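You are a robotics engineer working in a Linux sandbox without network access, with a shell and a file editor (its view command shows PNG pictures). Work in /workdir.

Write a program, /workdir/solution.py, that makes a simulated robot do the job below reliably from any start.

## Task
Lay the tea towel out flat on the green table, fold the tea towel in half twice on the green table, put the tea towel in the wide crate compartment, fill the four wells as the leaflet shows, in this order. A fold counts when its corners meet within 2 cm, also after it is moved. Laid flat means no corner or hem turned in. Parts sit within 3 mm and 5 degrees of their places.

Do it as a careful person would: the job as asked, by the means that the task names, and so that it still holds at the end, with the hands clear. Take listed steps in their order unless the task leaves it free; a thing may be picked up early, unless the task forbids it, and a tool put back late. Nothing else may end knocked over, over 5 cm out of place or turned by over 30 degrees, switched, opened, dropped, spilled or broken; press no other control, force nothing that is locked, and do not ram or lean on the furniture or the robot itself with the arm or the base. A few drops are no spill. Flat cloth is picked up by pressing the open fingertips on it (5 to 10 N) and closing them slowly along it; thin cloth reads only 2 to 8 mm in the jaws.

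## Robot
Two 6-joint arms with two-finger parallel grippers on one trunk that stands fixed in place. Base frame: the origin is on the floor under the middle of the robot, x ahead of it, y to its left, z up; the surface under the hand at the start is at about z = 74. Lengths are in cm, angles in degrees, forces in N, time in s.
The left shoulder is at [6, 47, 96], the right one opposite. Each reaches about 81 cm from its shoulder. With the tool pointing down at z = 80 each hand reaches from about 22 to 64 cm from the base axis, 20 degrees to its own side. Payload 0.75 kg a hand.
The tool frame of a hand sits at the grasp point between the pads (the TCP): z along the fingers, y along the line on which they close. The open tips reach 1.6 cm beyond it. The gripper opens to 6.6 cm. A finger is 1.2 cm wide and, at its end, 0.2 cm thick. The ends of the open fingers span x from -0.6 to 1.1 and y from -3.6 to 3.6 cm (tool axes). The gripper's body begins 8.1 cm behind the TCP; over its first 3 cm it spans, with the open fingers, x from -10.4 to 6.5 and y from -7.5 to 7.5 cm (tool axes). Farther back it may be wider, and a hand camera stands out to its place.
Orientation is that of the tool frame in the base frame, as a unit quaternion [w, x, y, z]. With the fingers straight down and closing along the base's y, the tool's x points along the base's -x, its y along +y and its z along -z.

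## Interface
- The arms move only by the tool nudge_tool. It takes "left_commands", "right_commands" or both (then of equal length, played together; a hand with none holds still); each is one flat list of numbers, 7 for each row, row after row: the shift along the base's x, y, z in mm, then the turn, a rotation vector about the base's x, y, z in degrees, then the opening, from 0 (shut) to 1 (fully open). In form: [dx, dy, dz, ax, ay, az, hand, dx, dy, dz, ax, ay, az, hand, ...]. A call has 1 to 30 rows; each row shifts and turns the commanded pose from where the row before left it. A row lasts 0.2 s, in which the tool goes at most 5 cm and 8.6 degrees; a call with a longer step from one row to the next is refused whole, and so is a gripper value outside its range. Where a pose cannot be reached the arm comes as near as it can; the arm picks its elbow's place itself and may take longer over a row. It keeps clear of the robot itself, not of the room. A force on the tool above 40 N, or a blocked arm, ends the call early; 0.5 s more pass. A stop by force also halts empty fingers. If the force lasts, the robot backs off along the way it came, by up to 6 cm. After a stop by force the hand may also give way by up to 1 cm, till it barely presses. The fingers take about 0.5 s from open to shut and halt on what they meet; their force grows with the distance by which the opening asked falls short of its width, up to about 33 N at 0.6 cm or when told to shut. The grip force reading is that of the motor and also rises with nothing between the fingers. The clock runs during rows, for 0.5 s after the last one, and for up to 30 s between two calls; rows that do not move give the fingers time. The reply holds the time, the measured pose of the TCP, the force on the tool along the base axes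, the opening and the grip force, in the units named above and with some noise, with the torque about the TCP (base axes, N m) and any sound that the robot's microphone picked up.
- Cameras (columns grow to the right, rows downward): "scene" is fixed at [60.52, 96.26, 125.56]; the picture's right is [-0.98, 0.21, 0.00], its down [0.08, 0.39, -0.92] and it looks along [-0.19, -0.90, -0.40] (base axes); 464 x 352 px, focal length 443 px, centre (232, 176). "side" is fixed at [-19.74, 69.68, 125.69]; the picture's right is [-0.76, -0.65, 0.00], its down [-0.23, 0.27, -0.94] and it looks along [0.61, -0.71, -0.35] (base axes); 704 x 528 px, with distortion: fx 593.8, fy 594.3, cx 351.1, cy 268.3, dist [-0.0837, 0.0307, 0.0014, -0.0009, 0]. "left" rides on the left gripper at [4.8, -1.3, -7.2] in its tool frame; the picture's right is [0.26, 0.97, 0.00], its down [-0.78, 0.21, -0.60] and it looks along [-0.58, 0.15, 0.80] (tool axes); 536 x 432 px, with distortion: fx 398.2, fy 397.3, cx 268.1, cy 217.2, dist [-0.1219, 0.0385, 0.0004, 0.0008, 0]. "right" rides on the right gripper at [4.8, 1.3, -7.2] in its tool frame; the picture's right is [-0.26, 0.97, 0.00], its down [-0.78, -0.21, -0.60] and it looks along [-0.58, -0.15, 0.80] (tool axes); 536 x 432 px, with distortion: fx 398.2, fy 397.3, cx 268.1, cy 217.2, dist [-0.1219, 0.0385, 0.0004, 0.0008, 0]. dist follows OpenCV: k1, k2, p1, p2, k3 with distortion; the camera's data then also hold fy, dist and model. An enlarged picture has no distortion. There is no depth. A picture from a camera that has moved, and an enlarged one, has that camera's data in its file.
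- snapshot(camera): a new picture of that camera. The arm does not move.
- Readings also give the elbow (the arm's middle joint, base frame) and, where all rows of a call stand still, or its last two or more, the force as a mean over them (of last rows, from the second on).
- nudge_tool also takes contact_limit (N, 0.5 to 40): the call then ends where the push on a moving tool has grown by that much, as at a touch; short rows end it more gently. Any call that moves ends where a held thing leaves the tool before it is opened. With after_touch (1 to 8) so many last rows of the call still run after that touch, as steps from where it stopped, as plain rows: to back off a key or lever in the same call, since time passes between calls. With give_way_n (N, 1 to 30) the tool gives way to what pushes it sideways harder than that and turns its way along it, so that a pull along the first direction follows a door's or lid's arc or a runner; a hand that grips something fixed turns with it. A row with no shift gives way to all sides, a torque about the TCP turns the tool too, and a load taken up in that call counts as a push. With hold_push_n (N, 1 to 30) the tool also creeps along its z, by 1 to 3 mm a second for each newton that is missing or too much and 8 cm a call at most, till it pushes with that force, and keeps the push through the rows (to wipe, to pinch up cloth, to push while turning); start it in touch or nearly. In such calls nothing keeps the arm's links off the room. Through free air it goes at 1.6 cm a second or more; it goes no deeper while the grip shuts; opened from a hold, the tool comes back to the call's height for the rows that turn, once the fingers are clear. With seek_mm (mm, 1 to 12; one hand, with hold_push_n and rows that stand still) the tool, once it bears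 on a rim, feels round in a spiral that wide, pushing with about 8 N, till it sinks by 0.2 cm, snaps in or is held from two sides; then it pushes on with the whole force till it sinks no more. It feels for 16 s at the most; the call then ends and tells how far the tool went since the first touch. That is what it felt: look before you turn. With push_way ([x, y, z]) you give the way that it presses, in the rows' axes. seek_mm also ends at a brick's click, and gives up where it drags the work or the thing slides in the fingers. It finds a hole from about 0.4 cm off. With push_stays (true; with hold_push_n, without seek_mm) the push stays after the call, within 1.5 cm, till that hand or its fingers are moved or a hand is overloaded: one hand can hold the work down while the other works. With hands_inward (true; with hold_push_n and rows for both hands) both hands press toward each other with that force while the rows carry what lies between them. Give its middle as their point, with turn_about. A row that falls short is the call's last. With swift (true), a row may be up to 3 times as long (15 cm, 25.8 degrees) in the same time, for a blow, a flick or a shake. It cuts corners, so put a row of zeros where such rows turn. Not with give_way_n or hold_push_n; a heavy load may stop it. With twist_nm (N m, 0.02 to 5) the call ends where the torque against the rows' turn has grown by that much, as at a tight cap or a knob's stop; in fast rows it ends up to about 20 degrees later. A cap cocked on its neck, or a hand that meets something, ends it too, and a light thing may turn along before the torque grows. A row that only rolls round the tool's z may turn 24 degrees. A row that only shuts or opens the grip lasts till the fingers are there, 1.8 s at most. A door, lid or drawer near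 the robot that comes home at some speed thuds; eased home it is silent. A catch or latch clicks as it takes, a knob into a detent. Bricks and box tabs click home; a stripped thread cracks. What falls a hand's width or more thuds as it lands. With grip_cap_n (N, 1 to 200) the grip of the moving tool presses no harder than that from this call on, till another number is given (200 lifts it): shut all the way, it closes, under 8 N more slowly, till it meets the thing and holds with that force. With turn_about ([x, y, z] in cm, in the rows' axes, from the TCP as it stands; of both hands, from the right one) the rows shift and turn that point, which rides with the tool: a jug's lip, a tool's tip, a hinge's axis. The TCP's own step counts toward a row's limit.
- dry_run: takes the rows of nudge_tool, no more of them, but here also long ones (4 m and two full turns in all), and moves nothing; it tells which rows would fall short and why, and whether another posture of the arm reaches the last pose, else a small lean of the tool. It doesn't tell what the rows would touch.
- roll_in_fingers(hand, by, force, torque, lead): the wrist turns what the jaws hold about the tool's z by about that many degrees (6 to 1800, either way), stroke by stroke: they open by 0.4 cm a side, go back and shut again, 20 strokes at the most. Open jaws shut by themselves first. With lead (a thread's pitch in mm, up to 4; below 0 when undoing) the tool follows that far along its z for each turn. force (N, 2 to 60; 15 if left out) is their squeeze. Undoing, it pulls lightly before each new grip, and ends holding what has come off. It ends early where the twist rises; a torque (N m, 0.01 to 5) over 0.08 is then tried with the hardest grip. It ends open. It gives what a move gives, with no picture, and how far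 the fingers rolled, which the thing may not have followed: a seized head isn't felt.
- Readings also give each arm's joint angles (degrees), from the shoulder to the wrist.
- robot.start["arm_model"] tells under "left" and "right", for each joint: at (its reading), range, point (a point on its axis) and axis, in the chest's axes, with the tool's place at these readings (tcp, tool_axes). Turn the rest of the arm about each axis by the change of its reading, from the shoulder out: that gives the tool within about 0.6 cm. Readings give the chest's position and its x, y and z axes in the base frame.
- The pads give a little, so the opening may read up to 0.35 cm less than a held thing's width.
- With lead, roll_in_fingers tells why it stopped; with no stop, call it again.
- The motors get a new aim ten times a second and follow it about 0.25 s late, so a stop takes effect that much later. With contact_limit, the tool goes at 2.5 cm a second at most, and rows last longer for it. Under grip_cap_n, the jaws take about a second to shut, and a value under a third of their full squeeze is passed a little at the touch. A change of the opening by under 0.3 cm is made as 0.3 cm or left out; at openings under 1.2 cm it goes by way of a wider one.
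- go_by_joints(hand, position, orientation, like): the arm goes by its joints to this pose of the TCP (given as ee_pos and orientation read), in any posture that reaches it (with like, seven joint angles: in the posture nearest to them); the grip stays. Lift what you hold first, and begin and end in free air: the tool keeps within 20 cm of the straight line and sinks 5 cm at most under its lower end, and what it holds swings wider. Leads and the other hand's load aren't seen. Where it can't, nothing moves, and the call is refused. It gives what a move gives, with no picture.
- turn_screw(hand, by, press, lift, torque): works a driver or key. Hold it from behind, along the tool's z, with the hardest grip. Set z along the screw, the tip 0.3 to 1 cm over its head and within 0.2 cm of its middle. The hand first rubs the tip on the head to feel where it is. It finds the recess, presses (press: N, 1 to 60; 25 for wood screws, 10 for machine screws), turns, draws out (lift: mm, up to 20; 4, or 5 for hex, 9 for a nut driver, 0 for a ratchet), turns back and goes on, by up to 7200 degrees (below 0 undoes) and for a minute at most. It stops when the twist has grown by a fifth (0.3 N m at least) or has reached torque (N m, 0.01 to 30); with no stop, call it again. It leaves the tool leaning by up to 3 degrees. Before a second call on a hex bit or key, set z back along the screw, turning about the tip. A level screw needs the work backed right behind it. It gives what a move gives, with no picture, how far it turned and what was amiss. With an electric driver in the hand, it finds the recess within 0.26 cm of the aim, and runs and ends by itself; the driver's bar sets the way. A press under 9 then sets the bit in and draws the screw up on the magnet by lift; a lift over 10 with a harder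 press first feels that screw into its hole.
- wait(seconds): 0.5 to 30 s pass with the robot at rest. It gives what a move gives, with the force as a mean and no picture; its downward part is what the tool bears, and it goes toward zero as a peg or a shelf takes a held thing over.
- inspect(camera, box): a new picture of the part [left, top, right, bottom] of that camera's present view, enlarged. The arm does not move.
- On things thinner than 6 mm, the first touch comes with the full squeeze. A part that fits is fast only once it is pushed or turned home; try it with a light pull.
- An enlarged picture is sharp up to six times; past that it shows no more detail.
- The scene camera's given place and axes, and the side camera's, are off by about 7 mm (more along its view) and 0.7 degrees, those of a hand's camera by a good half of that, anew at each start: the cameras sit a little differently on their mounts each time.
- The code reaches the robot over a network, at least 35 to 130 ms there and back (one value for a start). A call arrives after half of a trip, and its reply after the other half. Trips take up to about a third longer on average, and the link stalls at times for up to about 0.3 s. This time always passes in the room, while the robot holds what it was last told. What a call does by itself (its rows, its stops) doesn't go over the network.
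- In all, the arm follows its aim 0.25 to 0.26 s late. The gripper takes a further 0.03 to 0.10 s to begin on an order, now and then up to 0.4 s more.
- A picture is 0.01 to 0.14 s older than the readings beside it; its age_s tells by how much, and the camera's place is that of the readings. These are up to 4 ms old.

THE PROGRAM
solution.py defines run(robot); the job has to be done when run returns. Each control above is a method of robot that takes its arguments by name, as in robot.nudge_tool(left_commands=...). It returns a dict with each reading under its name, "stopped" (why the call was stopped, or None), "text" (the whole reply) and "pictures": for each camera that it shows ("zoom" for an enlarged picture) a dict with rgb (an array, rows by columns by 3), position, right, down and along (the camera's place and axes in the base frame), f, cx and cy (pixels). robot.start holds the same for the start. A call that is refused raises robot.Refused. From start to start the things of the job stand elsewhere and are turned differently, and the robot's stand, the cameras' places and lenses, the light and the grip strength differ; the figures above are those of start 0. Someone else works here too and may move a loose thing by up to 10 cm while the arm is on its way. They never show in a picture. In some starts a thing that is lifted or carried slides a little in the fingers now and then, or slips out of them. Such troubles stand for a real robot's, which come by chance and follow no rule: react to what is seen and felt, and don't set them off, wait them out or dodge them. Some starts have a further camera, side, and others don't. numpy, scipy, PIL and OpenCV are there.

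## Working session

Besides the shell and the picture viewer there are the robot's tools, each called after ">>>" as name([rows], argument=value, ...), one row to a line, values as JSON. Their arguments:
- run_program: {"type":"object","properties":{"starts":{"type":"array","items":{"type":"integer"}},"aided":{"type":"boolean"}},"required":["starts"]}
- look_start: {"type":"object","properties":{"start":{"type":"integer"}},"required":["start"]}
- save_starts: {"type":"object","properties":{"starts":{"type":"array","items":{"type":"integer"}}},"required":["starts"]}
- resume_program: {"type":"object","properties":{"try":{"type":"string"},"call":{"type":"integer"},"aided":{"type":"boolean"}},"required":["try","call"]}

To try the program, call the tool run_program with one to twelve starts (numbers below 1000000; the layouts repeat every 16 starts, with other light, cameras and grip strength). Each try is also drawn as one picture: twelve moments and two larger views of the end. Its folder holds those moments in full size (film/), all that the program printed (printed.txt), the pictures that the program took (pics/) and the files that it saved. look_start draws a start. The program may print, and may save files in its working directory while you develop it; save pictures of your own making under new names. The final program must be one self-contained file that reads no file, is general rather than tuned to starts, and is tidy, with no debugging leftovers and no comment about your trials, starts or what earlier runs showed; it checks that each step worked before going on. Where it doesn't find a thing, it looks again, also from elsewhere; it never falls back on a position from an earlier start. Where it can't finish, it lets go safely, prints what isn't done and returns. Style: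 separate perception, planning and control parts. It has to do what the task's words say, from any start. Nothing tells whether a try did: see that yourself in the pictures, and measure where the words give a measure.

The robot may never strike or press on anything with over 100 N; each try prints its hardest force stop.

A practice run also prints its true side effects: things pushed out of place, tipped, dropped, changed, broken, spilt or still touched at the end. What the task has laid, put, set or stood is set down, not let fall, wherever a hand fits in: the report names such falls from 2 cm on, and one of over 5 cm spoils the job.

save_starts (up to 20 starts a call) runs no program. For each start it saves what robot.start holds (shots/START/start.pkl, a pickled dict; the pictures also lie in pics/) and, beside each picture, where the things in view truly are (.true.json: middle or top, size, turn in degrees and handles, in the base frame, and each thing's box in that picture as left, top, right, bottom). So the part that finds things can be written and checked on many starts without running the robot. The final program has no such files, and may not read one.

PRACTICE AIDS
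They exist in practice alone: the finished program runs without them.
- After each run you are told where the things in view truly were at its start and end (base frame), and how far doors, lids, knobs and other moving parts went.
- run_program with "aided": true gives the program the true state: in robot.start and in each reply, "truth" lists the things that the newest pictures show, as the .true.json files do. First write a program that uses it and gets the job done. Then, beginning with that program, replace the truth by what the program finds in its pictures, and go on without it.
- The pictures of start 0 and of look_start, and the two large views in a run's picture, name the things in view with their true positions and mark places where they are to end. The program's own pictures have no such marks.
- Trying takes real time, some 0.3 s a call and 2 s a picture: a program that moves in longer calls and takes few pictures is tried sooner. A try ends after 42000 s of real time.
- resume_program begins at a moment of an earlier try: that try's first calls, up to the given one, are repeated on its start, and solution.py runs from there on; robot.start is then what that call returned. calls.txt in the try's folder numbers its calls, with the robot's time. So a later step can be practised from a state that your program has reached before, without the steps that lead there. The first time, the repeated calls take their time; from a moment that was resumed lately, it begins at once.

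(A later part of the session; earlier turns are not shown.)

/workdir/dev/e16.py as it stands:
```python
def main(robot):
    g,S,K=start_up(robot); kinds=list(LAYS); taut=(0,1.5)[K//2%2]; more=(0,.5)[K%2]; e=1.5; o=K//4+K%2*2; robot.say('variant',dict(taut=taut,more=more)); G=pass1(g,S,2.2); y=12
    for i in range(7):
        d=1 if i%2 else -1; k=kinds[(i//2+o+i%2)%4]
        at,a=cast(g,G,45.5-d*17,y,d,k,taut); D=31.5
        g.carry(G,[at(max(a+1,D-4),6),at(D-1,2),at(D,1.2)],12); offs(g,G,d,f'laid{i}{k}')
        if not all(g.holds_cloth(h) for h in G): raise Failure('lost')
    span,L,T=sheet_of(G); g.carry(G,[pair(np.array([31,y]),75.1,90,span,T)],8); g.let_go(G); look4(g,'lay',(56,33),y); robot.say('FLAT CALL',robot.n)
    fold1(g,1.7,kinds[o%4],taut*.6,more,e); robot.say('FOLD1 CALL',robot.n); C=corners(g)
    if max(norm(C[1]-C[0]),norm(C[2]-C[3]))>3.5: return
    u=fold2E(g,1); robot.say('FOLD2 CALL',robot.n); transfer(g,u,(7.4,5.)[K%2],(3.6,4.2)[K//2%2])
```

View /workdir/view/a.png

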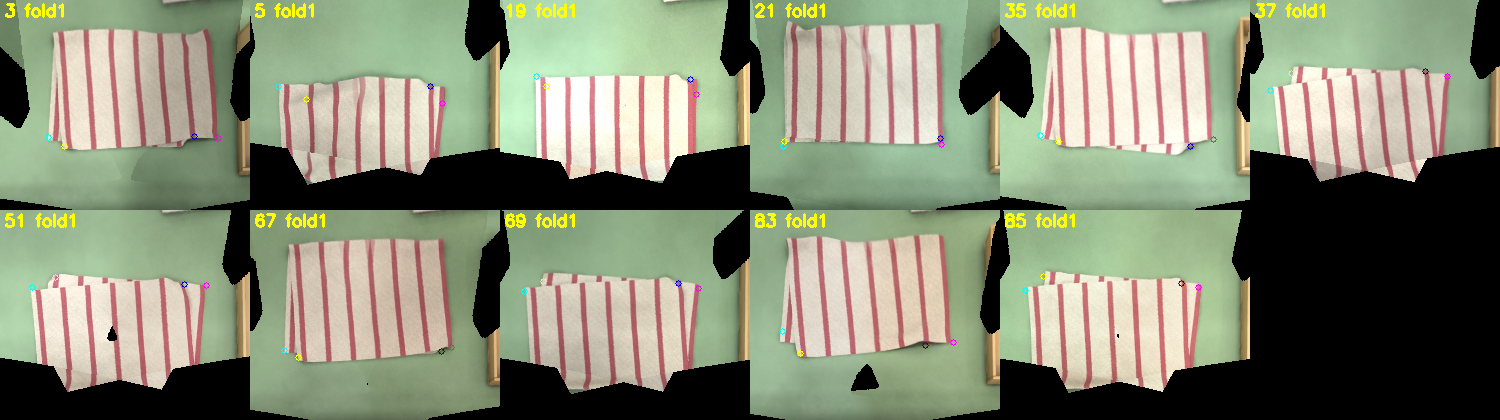

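```bash
cd /workdir; ls src dev; wc -l src/*.py dev/cl*.py dev/devkit.py dev/e16.py; cat src/a_base.py
```

```text
dev:
a1.py
a2.py
a3.py
a4.py
a5.py
an1.py
an2.py
build.sh
c0.py
c1.py
c2.py
c3.py
c4.py
c5.py
c6.py
c7.py
c8.py
cals.py
cals2.py
chain.py
cl.py
cl2.py
cl3.py
cl4.py
cl5.py
cl6.py
cl7.py
core.py
crop.py
d2.pkl
devkit.py
e1.py
e10.py
e11.py
e12.py
e13.py
e14.py
e15.py
e16.py
e2.py
e3.py
e4.py
e5.py
e6.py
e7.py
e8.py
e9.py
f_plan_old.py
fake.py
g_rig_old.py
lib0.py
mkcal.py
model.py
ov.py
sh.py
show.py
t0.py
t1.py
t10.py
t2.py
t3.py
t4.py
t5.py
t6.py
t7.py
t8.py
t9.py
tools.py

src:
a_base.py
b_view.py
f_plan.py
g_rig.py
  179 src/a_base.py
  147 src/b_view.py
  183 src/f_plan.py
  195 src/g_rig.py
  131 dev/cl.py
  115 dev/cl2.py
   75 dev/cl3.py
   97 dev/cl4.py
   85 dev/cl5.py
   37 dev/cl6.py
   22 dev/cl7.py
   34 dev/devkit.py
   11 dev/e16.py
 1311 total
"""Flatten and fold a tea towel, lay it in the gift crate and fill the crate's four wells.

Lengths are in cm and angles in degrees, in the robot's base frame.  The file has five
parts: geometry, perception, planning, control, and the steps of the job.
"""
import itertools
import math
from collections import namedtuple
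from functools import cached_property

import cv2
import numpy as np
from scipy import ndimage
from scipy.optimize import least_squares
from scipy.spatial.transform import Rotation

HANDS = ("left", "right")
SIDE = {"left": 1, "right": -1}
TABLE_Z = 74.0
JAW_SPAN = 6.6
TIP_REACH = 1.6


class Failure(Exception):
    """A step cannot be done."""


# ======================================================================================
# Geometry
# ======================================================================================

Pose = namedtuple("Pose", "p R")
UP = np.array([0.0, 0.0, 1.0])
TOOL_DOWN = np.diag([-1.0, 1.0, -1.0])


def unit(v):
    v = np.asarray(v, float)
    return v / (np.linalg.norm(v, axis=-1, keepdims=True) + 1e-12)


def norm(v):
    return np.linalg.norm(v, axis=-1)


def rot(axis, angle):
    """The turn about axis 0, 1 or 2."""
    c, s = math.cos(math.radians(angle)), math.sin(math.radians(angle))
    i, j = (axis + 1) % 3, (axis + 2) % 3
    R = np.eye(3)
    R[i, i], R[i, j], R[j, i], R[j, j] = c, -s, s, c
    return R


def turn_matrix(vector):
    return cv2.Rodrigues(np.radians(np.asarray(vector, float)))[0]


def turn_vector(R):
    return np.degrees(Rotation.from_matrix(R).as_rotvec())


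def tool_axes(yaw=0.0, pitch=0.0, roll=0.0):
    """Fingers down and the camera facing along yaw; pitch leans the fingers that way."""
    return rot(2, yaw) @ rot(1, -pitch) @ rot(0, roll) @ TOOL_DOWN


def heading(v):
    return math.degrees(math.atan2(v[1], v[0]))


def along(angle):
    return np.array([math.cos(math.radians(angle)), math.sin(math.radians(angle))])


def across(v):
    return np.stack([-v[..., 1], v[..., 0]], -1)


def wrap(angle, period=360.0):
    return (angle + period / 2) % period - period / 2


def at_height(xy, z):
    xy = np.asarray(xy, float)[..., :2]
    return np.concatenate([xy, np.broadcast_to(z, xy.shape[:-1])[..., None]], -1)


def blend(a, b, share):
    return Pose(a.p + (b.p - a.p) * share, turn_matrix(turn_vector(b.R @ a.R.T) * share) @ a.R)


def pose_gap(a, b, length, angle):
    """How many steps of that length and angle lie between two poses."""
    return max(norm(b.p - a.p) / length, norm(turn_vector(b.R @ a.R.T)) / angle)


def raised(pose, height):
    return Pose(pose.p + UP * height, pose.R)


class Arm:
    """One arm's kinematics, and how its true posture differs from the motors' readings."""

    JOINTS = [0, 1, 3, 4, 5, 6]
    FLANGE_TO_TOOL = np.array([[0.0, 0.0, 1.0], [0.0, 1.0, 0.0], [-1.0, 0.0, 0.0]])
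    UPPER, ELBOW_CRANK, FOREARM, HAND = 30.594, 11.31, 30.0, 19.97
    FRICTION = np.array([0.30, 0.25, 0.28, 0.14, 0.08, 0.30])
    SOFTNESS = np.array([0.0, 0.18, 0.17, 1.1, 0.9, 0.0])
    # Joint offsets, the camera's turn and shift on its mount, and three joints' scale errors.
    ERROR_SPREAD = np.array([1.0, 1.0, 1.0, 2.5, 2.5, 2.5] + [0.35] * 3 + [0.3] * 3 + [0.25] * 3)

    def __init__(self, hand, start):
        model = start["arm_model"][hand]
        self.hand = hand
        self.shoulder = np.add(model["point"][1], np.round(start["chest position"], 1))
        self.sign = np.array([-1.0, 1, 1, -1, 1, -1]) if hand == "left" else np.ones(6)
        self.low, self.high = np.array(model["range"], float)[self.JOINTS].T
        self.errors = np.zeros(len(self.ERROR_SPREAD))

    def links(self, q):
        """The axes of waist, forearm, wrist and flange, and the places of elbow and wrist."""
        q = q * self.sign
        waist = rot(2, q[0])
        elbow = self.shoulder + waist @ rot(1, q[1] + self.ELBOW_CRANK)[:, 2] * self.UPPER
        forearm = waist @ rot(1, q[1] + q[2] - 90)
        wrist = forearm @ rot(0, q[3])
        flange = wrist @ rot(1, q[4]) @ rot(0, q[5])
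        return waist, forearm, wrist, flange, elbow, elbow + forearm[:, 0] * self.FOREARM

    def forward(self, q):
        flange, _, wrist = self.links(q)[3:]
        return Pose(wrist + flange[:, 0] * self.HAND, flange @ self.FLANGE_TO_TOOL)

    def inverse(self, pose, margin=0.0):
        """The elbow-up joint angles for a pose, or None if they lack this much room."""
        w = pose.p - pose.R[:, 2] * self.HAND - self.shoulder
        d = norm(w)
        if not 12.0 < d < self.UPPER + self.FOREARM - 0.02:
            return None
        lift = math.acos((self.UPPER ** 2 + d * d - self.FOREARM ** 2) / (2 * self.UPPER * d))
        bend = math.acos((self.UPPER ** 2 + self.FOREARM ** 2 - d * d) / (2 * self.UPPER * self.FOREARM))
        q1 = heading(w)
        q2 = math.degrees(math.atan2(math.hypot(w[0], w[1]), w[2]) - lift) - self.ELBOW_CRANK
        q3 = 180 - math.degrees(bend) + self.ELBOW_CRANK
        N = (rot(2, q1) @ rot(1, q2 + q3 - 90)).T @ pose.R @ self.FLANGE_TO_TOOL.T
        wrist = np.degrees([math.atan2(N[1, 0], -N[2, 0]), math.acos(np.clip(N[0, 0], -1, 1)),
                            math.atan2(N[0, 1], N[0, 2])])
        q = np.r_[q1, q2, q3, wrist] * self.sign
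        return q if self.room(q) >= margin else None

    def room(self, q):
        """How far the joints are from their ends, a straight elbow and a straight wrist."""
        return min((q - self.low).min(), (self.high - q).min(),
                   (q[2] - self.ELBOW_CRANK - 18) / 2, q[4] - 8)

    def offset(self, q, errors=None):
        """True joint angles less their readings."""
        errors = self.errors if errors is None else errors
        scale = np.zeros(6)
        scale[[1, 2, 4]] = errors[12:15] * np.radians(q[[1, 2, 4]] - [20, 80, 80])
        return errors[:6] + scale

    def rest_error(self, q, direction, push=0.0):
        """How far each joint stops from its aim after moving in the given direction."""
        sag = self.sag(q, push)
        return sag - direction * (self.FRICTION + 0.35 * abs(sag))

    def sag(self, q, push=0.0):
        """How far each joint bends from its aim, with the fingertips pushing down by so many N."""
        waist, forearm, wrist, flange, elbow, centre = self.links(q)
        masses = [((self.shoulder + elbow) / 2, 0.8), ((elbow + centre) / 2, 0.75),
                  (centre + flange[:, 0] * 8 + flange[:, 2] * 1.5, 0.7),
                  (centre + flange[:, 0] * (self.HAND + TIP_REACH), -push / 9.81)]
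        axes = [(self.shoulder, waist[:, 1], 0), (elbow, waist[:, 1], 1),
                (centre, forearm[:, 0], 2), (centre, wrist[:, 1], 2)]
        moments = [sum(kg * 0.0981 * ((c[0] - o[0]) * a[1] - (c[1] - o[1]) * a[0]) for c, kg in masses[i:])
                   for o, a, i in axes]
        return np.r_[0.0, moments, 0.0] * self.sign * self.SOFTNESS
```

```bash
cd /workdir; cat src/f_plan.py src/g_rig.py
```

```text
# ======================================================================================
# Planning
# ======================================================================================

CAMERA_PLACE = {"left": np.array([4.8, -1.3, -7.2]), "right": np.array([4.8, 1.3, -7.2])}
# The line of sight through the middle of the gap that the open fingers leave.
CAMERA_SIGHT = {"left": unit([-0.46, 0.15, 0.89]), "right": unit([-0.46, -0.15, 0.89])}
FINGERTIP = np.array([0.25, 0.0, TIP_REACH])
CRUISE_Z = 87.0
HOME = {h: Pose(np.array([33.0, 38.0 * SIDE[h], 100.0]), tool_axes()) for h in HANDS}


def viewing_pose(hand, target, distance, R):
    return Pose(np.asarray(target, float) - R @ (CAMERA_SIGHT[hand] * distance + CAMERA_PLACE[hand]), R)


# Looks over the whole table from varied postures: x and y looked at, distance, yaw, pitch, roll.
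SURVEY = {
    "left": [(42, 32, 46, 0, -18, 0), (62, 34, 46, 15, 4, 0), (58, 14, 46, -20, 8, -14), (48, 26, 30, -95, 0, 10),
             (38, 14, 36, -50, -22, 6), (46, -2, 40, -25, -2, -16), (48, 0, 32, -60, 8, 0), (46, -4, 44, -95, -4, 18),
             (44, -36, 60, -75, 26, 8), (62, -26, 56, -50, 30, -10)],
    "right": [(48, -6, 44, 25, 0, 16), (46, -8, 32, 45, 10, 0), (48, -8, 42, 75, 0, -6), (44, -34, 30, 80, -6, -14),
              (44, -46, 36, 50, -14, 10), (46, -44, 44, 0, -10, 0), (46, -48, 40, -40, -4, -14), (44, -46, 28, 10, 0, -14),
              (66, -42, 44, 0, 26, 0), (62, -34, 46, 10, 16, 14)],
}


def survey_poses():
    return [{h: viewing_pose(h, (x, y, TABLE_Z + 2), distance, tool_axes(*angles))
             for h, (x, y, distance, *angles) in zip(HANDS, looks)} for looks in zip(*(SURVEY[h] for h in HANDS))]


def tip_pose(tip, R):
    return Pose(np.asarray(tip, float) - R @ FINGERTIP, R)


def tip_of(pose):
    return pose.p + pose.R @ FINGERTIP


def reaching(arm, tip, R, margin=3.0):
    """The fingertips at a point, the tool leaned from the axes R as little as reach demands."""
    axis = at_height(-across(unit((tip - arm.shoulder)[:2])), 0.0)
    for lean in range(0, 100, 2):
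        pose = tip_pose(tip, turn_matrix(axis * lean) @ R)
        if arm.inverse(pose, margin) is not None:
            return pose
    raise Failure(f"the {arm.hand} hand cannot reach {np.round(tip)}")


# ---- keeping clear

class Block:
    """An obstacle: a box on the table whose near face may lean back."""

    def __init__(self, centre, yaw, half, top, slope=0.0):
        u, v, foot = at_height(along(yaw), 0.0), at_height(along(yaw + 90), 0.0), at_height(centre, TABLE_Z)
        self.normals = np.array([u, v, -v, unit(UP * slope - u), UP])
        faces = [foot + u * half[0], foot + v * half[1], foot - v * half[1], foot - u * half[0], UP * top]
        self.offsets = (self.normals * faces).sum(1)

    def distance(self, points):
        beyond = points @ self.normals.T - self.offsets
        return norm(np.maximum(beyond, 0)) + np.minimum(beyond.max(-1), 0)


STAND = Block((0, 0), 0, (20, 100), 83.0)
# Balls that cover the gripper's body: x, y, z in the tool frame, and radius.
GRIPPER_BALLS = np.array([(0, 5.3, -10, 2.6), (0, -5.3, -10, 2.6), (0, 0, -11, 3.6), (-7.2, 0, -10.5, 3.3),
                          (-7.5, 0, -13.5, 3.3), (4.6, 0, -9, 2.6), (0, 0, -15.5, 4), (0, 0, -20, 4)])


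def arm_balls(arm, q, width):
    """Centres and radii of balls that cover a hand and its forearm."""
    tool, (elbow, wrist) = arm.forward(q), arm.links(q)[4:]
    fingers = [(0.25, side * (width / 2 + h / 4), TIP_REACH - h, 0.6 + h / 4) for side in (1, -1) for h in (0.7, 2, 4, 6.5)]
    local = np.vstack([fingers, GRIPPER_BALLS])
    forearm = wrist + np.outer([0.2, 0.4, 0.6, 0.8], elbow - wrist)
    return np.vstack([tool.p + local[:, :3] @ tool.R.T, forearm]), np.r_[local[:, 3], [3.6] * 4]


def gap_to_blocks(balls, blocks):
    return min((block.distance(balls[0]) - balls[1]).min() for block in blocks)


def gap_between(a, b):
    return (norm(a[0][:, None] - b[0]) - a[1][:, None] - b[1]).min()


def joint_tracks(routes):
    """Fine steps through each hand's list of joint angles, with the hands in step."""
    counts = 1 + np.max([abs(np.diff(route, axis=0)).max(1) for route in routes.values()], axis=0) // 3
    times = np.concatenate([[0]] + [i + np.arange(1, n + 1) / n for i, n in enumerate(counts)])
    return {h: np.array([np.interp(times, np.arange(len(route)), q) for q in np.transpose(route)]).T
            for h, route in routes.items()}


def plan_travel(arms, now, ends, blocks):
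    """Joint tracks, stage by stage, that take hands over the things and past each other."""
    def over(hand, q, z):
        pose = arms[hand].forward(q)
        if pose.p[2] >= z:
            return q
        return arms[hand].inverse(reaching(arms[hand], tip_of(raised(pose, z - pose.p[2])), pose.R, -2), -2)

    def expand(stages, z):
        state, tracks, least = dict(now), [], 9.0
        for stage in stages:
            routes = {h: [state[h], over(h, state[h], z), over(h, q, z), q] for h, q in stage.items()}
            tracks.append(joint_tracks(routes))
            for i in range(2, len(next(iter(tracks[-1].values()))), 2):
                state.update({h: track[i] for h, track in tracks[-1].items()})
                balls = {h: arm_balls(arms[h], state[h], JAW_SPAN) for h in HANDS}
                least = min([least, gap_between(*balls.values())] + [gap_to_blocks(balls[h], blocks) for h in stage
                                                                    if balls[h][0][0, 2] > CRUISE_Z - 4])
            state.update(stage)
        return least, tracks

    home = {h: arms[h].inverse(HOME[h]) for h in HANDS}
    singly = [{h: q} for h, q in ends.items()]
    aside = [{h: home[h]} for h in HANDS]
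    orders = [[ends], singly, singly[::-1]] if len(ends) == 2 else [[ends], [dict(home, **ends)]]
    orders += [[step, ends] for step in aside] + [[home, ends], aside + singly, aside[::-1] + singly[::-1]]
    best = (-math.inf, None)
    for z, stages in itertools.product((CRUISE_Z, CRUISE_Z + 8), orders):
        best = max(best, expand(stages, z), key=lambda plan: round(plan[0], 1))
        if best[0] >= 1.0:
            break
    if best[0] < -1.0:
        raise Failure("there is no free way for the hands")
    return best[1]


def plan_look(arm, target, distance, blocks):
    """A clear pose from which a hand's camera looks at a point as steeply as reach allows."""
    target = at_height(target, TABLE_Z) if len(target) == 2 else np.asarray(target, float)
    bearing = heading(target - arm.shoulder)
    for pitch, swing in itertools.product(range(-24, 49, 4), (0, -30, 30)):
        pose = viewing_pose(arm.hand, target, distance, tool_axes(bearing + swing, pitch))
        q = arm.inverse(pose, 2)
        if q is not None and pose.p[2] > CRUISE_Z - 2 and gap_to_blocks(arm_balls(arm, q, JAW_SPAN), blocks) > 2:
            return pose
    if distance > 60:
        raise Failure(f"the {arm.hand} hand cannot look at {np.round(target)}")
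    return plan_look(arm, target, distance + 6, blocks)


# ---- pinching and carrying cloth

class Pinch:
    """One fingertip stands on the cloth at a spot; the other sweeps the hem up against it."""

    def __init__(self, arm, spot, out, width, yaw, pitch, layers=1, sweep=1.0):
        self.arm, self.spot, self.out, self.width, self.yaw, self.pitch = arm, spot, out, width, yaw, pitch
        self.step, self.sweep = 0.1 * layers * (layers > 1), sweep
        self.turn = 0.0

    def pose(self, width, z):
        """The hand with the jaws that wide and the outer fingertip at the height z."""
        slope = self.step / max(width + 0.2, 1.5)
        R = turn_matrix(at_height(across(self.out), 0.0) * math.degrees(math.asin(slope))) @ tool_axes(self.yaw, self.pitch)
        middle = self.spot + self.out * (self.width - self.sweep * (self.width - width)) / 2
        return tip_pose(at_height(middle, z + (width / 2 + 0.1) * slope + 0.6 * abs(R[2, 0])), R)

    def carried(self, tip, turn=None):
        """The hand with the pinched spot at a point, turned about the vertical since the pinch."""
        return reaching(self.arm, tip, tool_axes(self.yaw + (self.turn if turn is None else turn)))


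def pinch_options(arm, spot, out, width, blocks, turn=0.0, **kind):
    """The ways to make a pinch that is later turned by so much, with their costs."""
    bearing = heading(spot - arm.shoulder[:2])
    for flip in (90, -90):
        yaw = bearing + wrap(heading(out) + flip - bearing)
        for pitch in sorted(range(-36, 46, 3), key=abs):
            pinch = Pinch(arm, spot, out, width, yaw, pitch, **kind)
            joints = [arm.inverse(pinch.pose(w, TABLE_Z + z), 2) for w, z in ((width, 0), (width, 2.5), (0.4, 0), (0.4, 2.5))]
            if all(q is not None for q in joints) and gap_to_blocks(arm_balls(arm, joints[0], width), blocks) > 0.5:
                roll = max(abs(yaw - bearing), abs(yaw + turn - bearing))
                yield abs(pitch) + 0.1 * roll + 2 * max(0, roll - 135), pinch
                break


# ======================================================================================
# Control
# ======================================================================================

class Rig:
    """Moves the hands to true poses, making up for joint errors, sag and friction."""

    ROW_TIME = 0.2

    def __init__(self, robot):
        self.robot = robot
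        self.reading = robot.start
        self.arms = {h: Arm(h, robot.start) for h in HANDS}
        self.blocks = [STAND]
        self.width = {h: JAW_SPAN for h in HANDS}
        self.push = {h: 0.0 for h in HANDS}
        self.goal, self.aim, self.drag, self.pivot, self.unsure = {}, {}, {}, {}, {}
        for hand in HANDS:
            self.drag[hand] = np.zeros(6)
            self.resync(hand)

    # ---- readings

    def read_joints(self, hand):
        return np.array(self.reading[hand + "_joint angles"], float)[Arm.JOINTS]

    def joints(self, hand):
        q = self.read_joints(hand)
        return q + self.arms[hand].offset(q)

    def pose(self, hand):
        return self.arms[hand].forward(self.joints(hand))

    def opening(self, hand):
        return self.reading[hand + "_opening"]

    def force(self, hand):
        return np.array(self.reading[hand + "_force"], float)

    def look(self, hand):
        picture = self.robot.snapshot(camera=hand)["pictures"][hand]
        return View(picture, self.arms[hand], self.read_joints(hand), self.opening(hand))

    # ---- moving

    def aim_for(self, hand, q):
        """The pose to ask for so that the joints come to rest at the true angles q."""
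        arm = self.arms[hand]
        return arm.forward(q - arm.offset(q) - arm.rest_error(q, self.drag[hand], self.push[hand]))

    def resync(self, hand):
        """Take the motors' aim anew from where the hand rests."""
        self.goal[hand] = self.pivot[hand] = self.joints(hand)
        self.aim[hand] = self.aim_for(hand, self.goal[hand])
        self.unsure[hand] = False

    def target(self, hand):
        """The true pose that the hand was last sent to."""
        return self.arms[hand].forward(self.goal[hand])

    def next_row(self, hand, q, width, push, swift):
        """The row that takes the hand on to the joint angles q."""
        self.push[hand] = push
        moved = q - self.pivot[hand]
        self.drag[hand] = np.where(abs(moved) > 0.2, np.sign(moved), self.drag[hand])
        self.pivot[hand] = np.where(moved * self.drag[hand] > 0, q, self.pivot[hand])
        before, after = self.aim[hand], self.aim_for(hand, q)
        after = blend(before, after, 1 / max(1.0, pose_gap(before, after, 4.9, 8.4) / (3 if swift else 1)))
        self.goal[hand], self.aim[hand], self.width[hand] = q, after, width
        return [*(after.p - before.p) * 10, *turn_vector(after.R @ before.R.T), min(1.0, width / JAW_SPAN)]

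    def play(self, tracks, widths=None, pushes=None, **options):
        """Run rows of joint angles, jaw widths and downward pushes per hand; False if cut short."""
        count = max(len(track) for track in tracks.values())
        for first in range(0, count, 30):
            commands = {}
            for hand, track in tracks.items():
                columns = track, (widths or {}).get(hand, [self.width[hand]]), (pushes or {}).get(hand, [0.0])
                rows = [self.next_row(hand, *(column[min(i, len(column) - 1)] for column in columns),
                                      options.get("swift")) for i in range(first, min(first + 30, count))]
                commands[hand + "_commands"] = [float(x) for row in rows for x in row]
            self.reading = self.robot.nudge_tool(**commands, **options)
            if self.reading["stopped"] or "out of reach" in self.reading["text"]:
                for hand in tracks:
                    self.resync(hand)
                    self.unsure[hand] = True
                return False
        return True

    def track(self, hand, poses, counts, by_joints=False):
        """Joint angles row by row, from the hand's goal through the poses."""
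        arm, track = self.arms[hand], []
        q, pose = self.goal[hand], self.target(hand)
        for goal, count in zip(poses, counts):
            end = arm.inverse(goal, -6)
            for share in np.arange(1, count + 1) / count:
                if by_joints and end is not None:
                    track.append(q + (end - q) * share)
                else:
                    track.append(arm.inverse(blend(pose, goal, share), -6))
            if any(step is None for step in track) or (by_joints and abs(end - q).max() > 200):
                raise Failure(f"the {hand} hand cannot reach {np.round(goal.p)}")
            q, pose = end, goal
        return track

    def follow(self, fine, speed, widths=None, ease=True, calm=False, **options):
        """Run finely stepped joint tracks at speed cm/s; calm ones do not set hanging cloth swinging."""
        step, rows = min(speed * self.ROW_TIME, 3.6), 1e-6
        for hand, joints in fine.items():
            poses = [self.arms[hand].forward(q) for q in joints]
            gaps = [pose_gap(a, b, step, min(6.5, 2 + 2 * step)) for a, b in zip(poses, poses[1:])]
            rows = np.maximum(rows, np.maximum(gaps, abs(np.diff(joints, axis=0)).max(1) / 11))
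        clock = np.r_[0, np.cumsum(rows)]
        times = np.linspace(0, clock[-1], math.ceil(clock[-1]) + 1)
        times = np.r_[times[1:-1], times[-1] - times[1] * np.array([0.35, 0.08] * (ease and not calm) + [0])]
        times = np.pad(times, 3 * calm, constant_values=(0, times[-1]))
        window = np.ones(4) / 4 if calm else np.ones(1)
        tracks = {h: list(np.array([np.convolve(np.interp(times, clock, q), window, "valid") for q in joints.T]).T)
                  for h, joints in fine.items()}
        return self.play(tracks, {h: [w] for h, w in (widths or {}).items()}, **options)

    def move(self, paths, speed=15.0, by_joints=False, **options):
        """Move the hands together through their poses (one or a list per hand)."""
        paths = {h: [p] if isinstance(p, Pose) else list(p) for h, p in paths.items()}
        counts = np.max([[1 + int(pose_gap(a, b, 1.5, 4)) for a, b in zip([self.target(h)] + poses, poses)]
                         for h, poses in paths.items()], axis=0)
        fine = {h: np.array([self.goal[h]] + self.track(h, poses, counts, by_joints)) for h, poses in paths.items()}
        return self.follow(fine, speed, **options)

    def travel(self, goals, widths=None, speed=20.0, ease=True):
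        """Take hands to poses by a free way; a hand that is in the way goes home."""
        ends = {h: self.arms[h].inverse(pose, -2) for h, pose in goals.items()}
        if any(q is None for q in ends.values()):
            raise Failure("a hand cannot reach its goal")
        stages = plan_travel(self.arms, self.goal, ends, self.blocks)
        for stage in stages:
            last = stage is stages[-1]
            if not self.follow(stage, speed, widths, ease and last) and not last:
                raise Failure("a hand was stopped on its way")

    def settle(self, hands, tolerance=0.15, tries=3):
        """Correct what the hands, in free air, are still off their goals."""
        for _ in range(tries):
            goals = {h: self.goal[h] for h in hands if norm(self.pose(h).p - self.target(h).p) > tolerance}
            if not goals:
                return
            for hand in goals:
                self.resync(hand)
            self.play({h: [q, q] for h, q in goals.items()})

    def jaws(self, widths, rows=2, goals=None, **options):
        """Open or shut the jaws evenly over so many rows, while the hands go on to goals."""
        goals = {h: (goals or {}).get(h, raised(self.target(h), 0.02)) for h in widths}
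        tracks = {h: self.track(h, [goals[h]], [rows + 1]) for h in widths}
        ramps = {h: np.linspace(self.width[h], w, rows + 1)[1:] for h, w in widths.items()}
        return self.play(tracks, ramps, **options)

    # ---- cloth

    def pinch(self, pinches, push=7.0, rows=6):
        """Press the fingertips down, shut them along the table and lift; returns the hands that hold."""
        z = TABLE_Z + 0.2
        self.travel({h: k.pose(k.width, z + 2.3) for h, k in pinches.items()},
                    {h: k.width for h, k in pinches.items()}, ease=False)
        self.move({h: k.pose(k.width, z + 1.2) for h, k in pinches.items()}, 8)
        self.settle(pinches, 0.2, 2)
        down = {h: k.pose(k.width, z) for h, k in pinches.items()}
        self.play({h: self.track(h, [pose, pose], [3, 3]) for h, pose in down.items()}, None,
                  {h: [0, 0, 0, push / 2, push] for h in down})
        level = {h: z + np.clip(self.pose(h).p[2] - pose.p[2], -0.5, 0.8) for h, pose in down.items()}
        widths = {h: [*np.linspace(k.width, 0, rows + 1), 0, 0] for h, k in pinches.items()}
        tracks = {h: self.track(h, [k.pose(max(0.4, w), level[h]) for w in [k.width] + widths[h][:-1]], [1] * (rows + 3))
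                  for h, k in pinches.items()}
        self.play(tracks, widths, {h: [push] for h in pinches})
        self.move({h: k.pose(0.4, z + 2.5) for h, k in pinches.items()}, 7, ease=False)
        return [h for h in pinches if self.holds_cloth(h)]

    def holds_cloth(self, hand):
        return self.opening(hand) > 0.07

    def carry(self, pinches, stations, speed=12.0, **options):
        """Take pinched cloth through stations, each of which gives per hand a point and a turn."""
        paths = {h: [k.carried(*station[h]) for station in stations] for h, k in pinches.items()}
        for hand, pinch in pinches.items():
            pinch.turn = stations[-1][hand][1]
        return self.move(paths, speed, by_joints=True, **options)

    def let_go(self, pinches, width=3.5, rise=5.0):
        """Open the outer fingers only, and rise."""
        outs = {h: at_height(along(heading(k.out) + k.turn), 0.0) for h, k in pinches.items()}
        tips = {h: tip_of(self.target(h)) + outs[h] * (width / 2 - 0.2) for h in pinches}
        self.jaws({h: width for h in pinches}, 4, {h: k.carried(tips[h]) for h, k in pinches.items()})
        self.move({h: k.carried(tips[h] + UP * rise) for h, k in pinches.items()}, 10, ease=False)
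```

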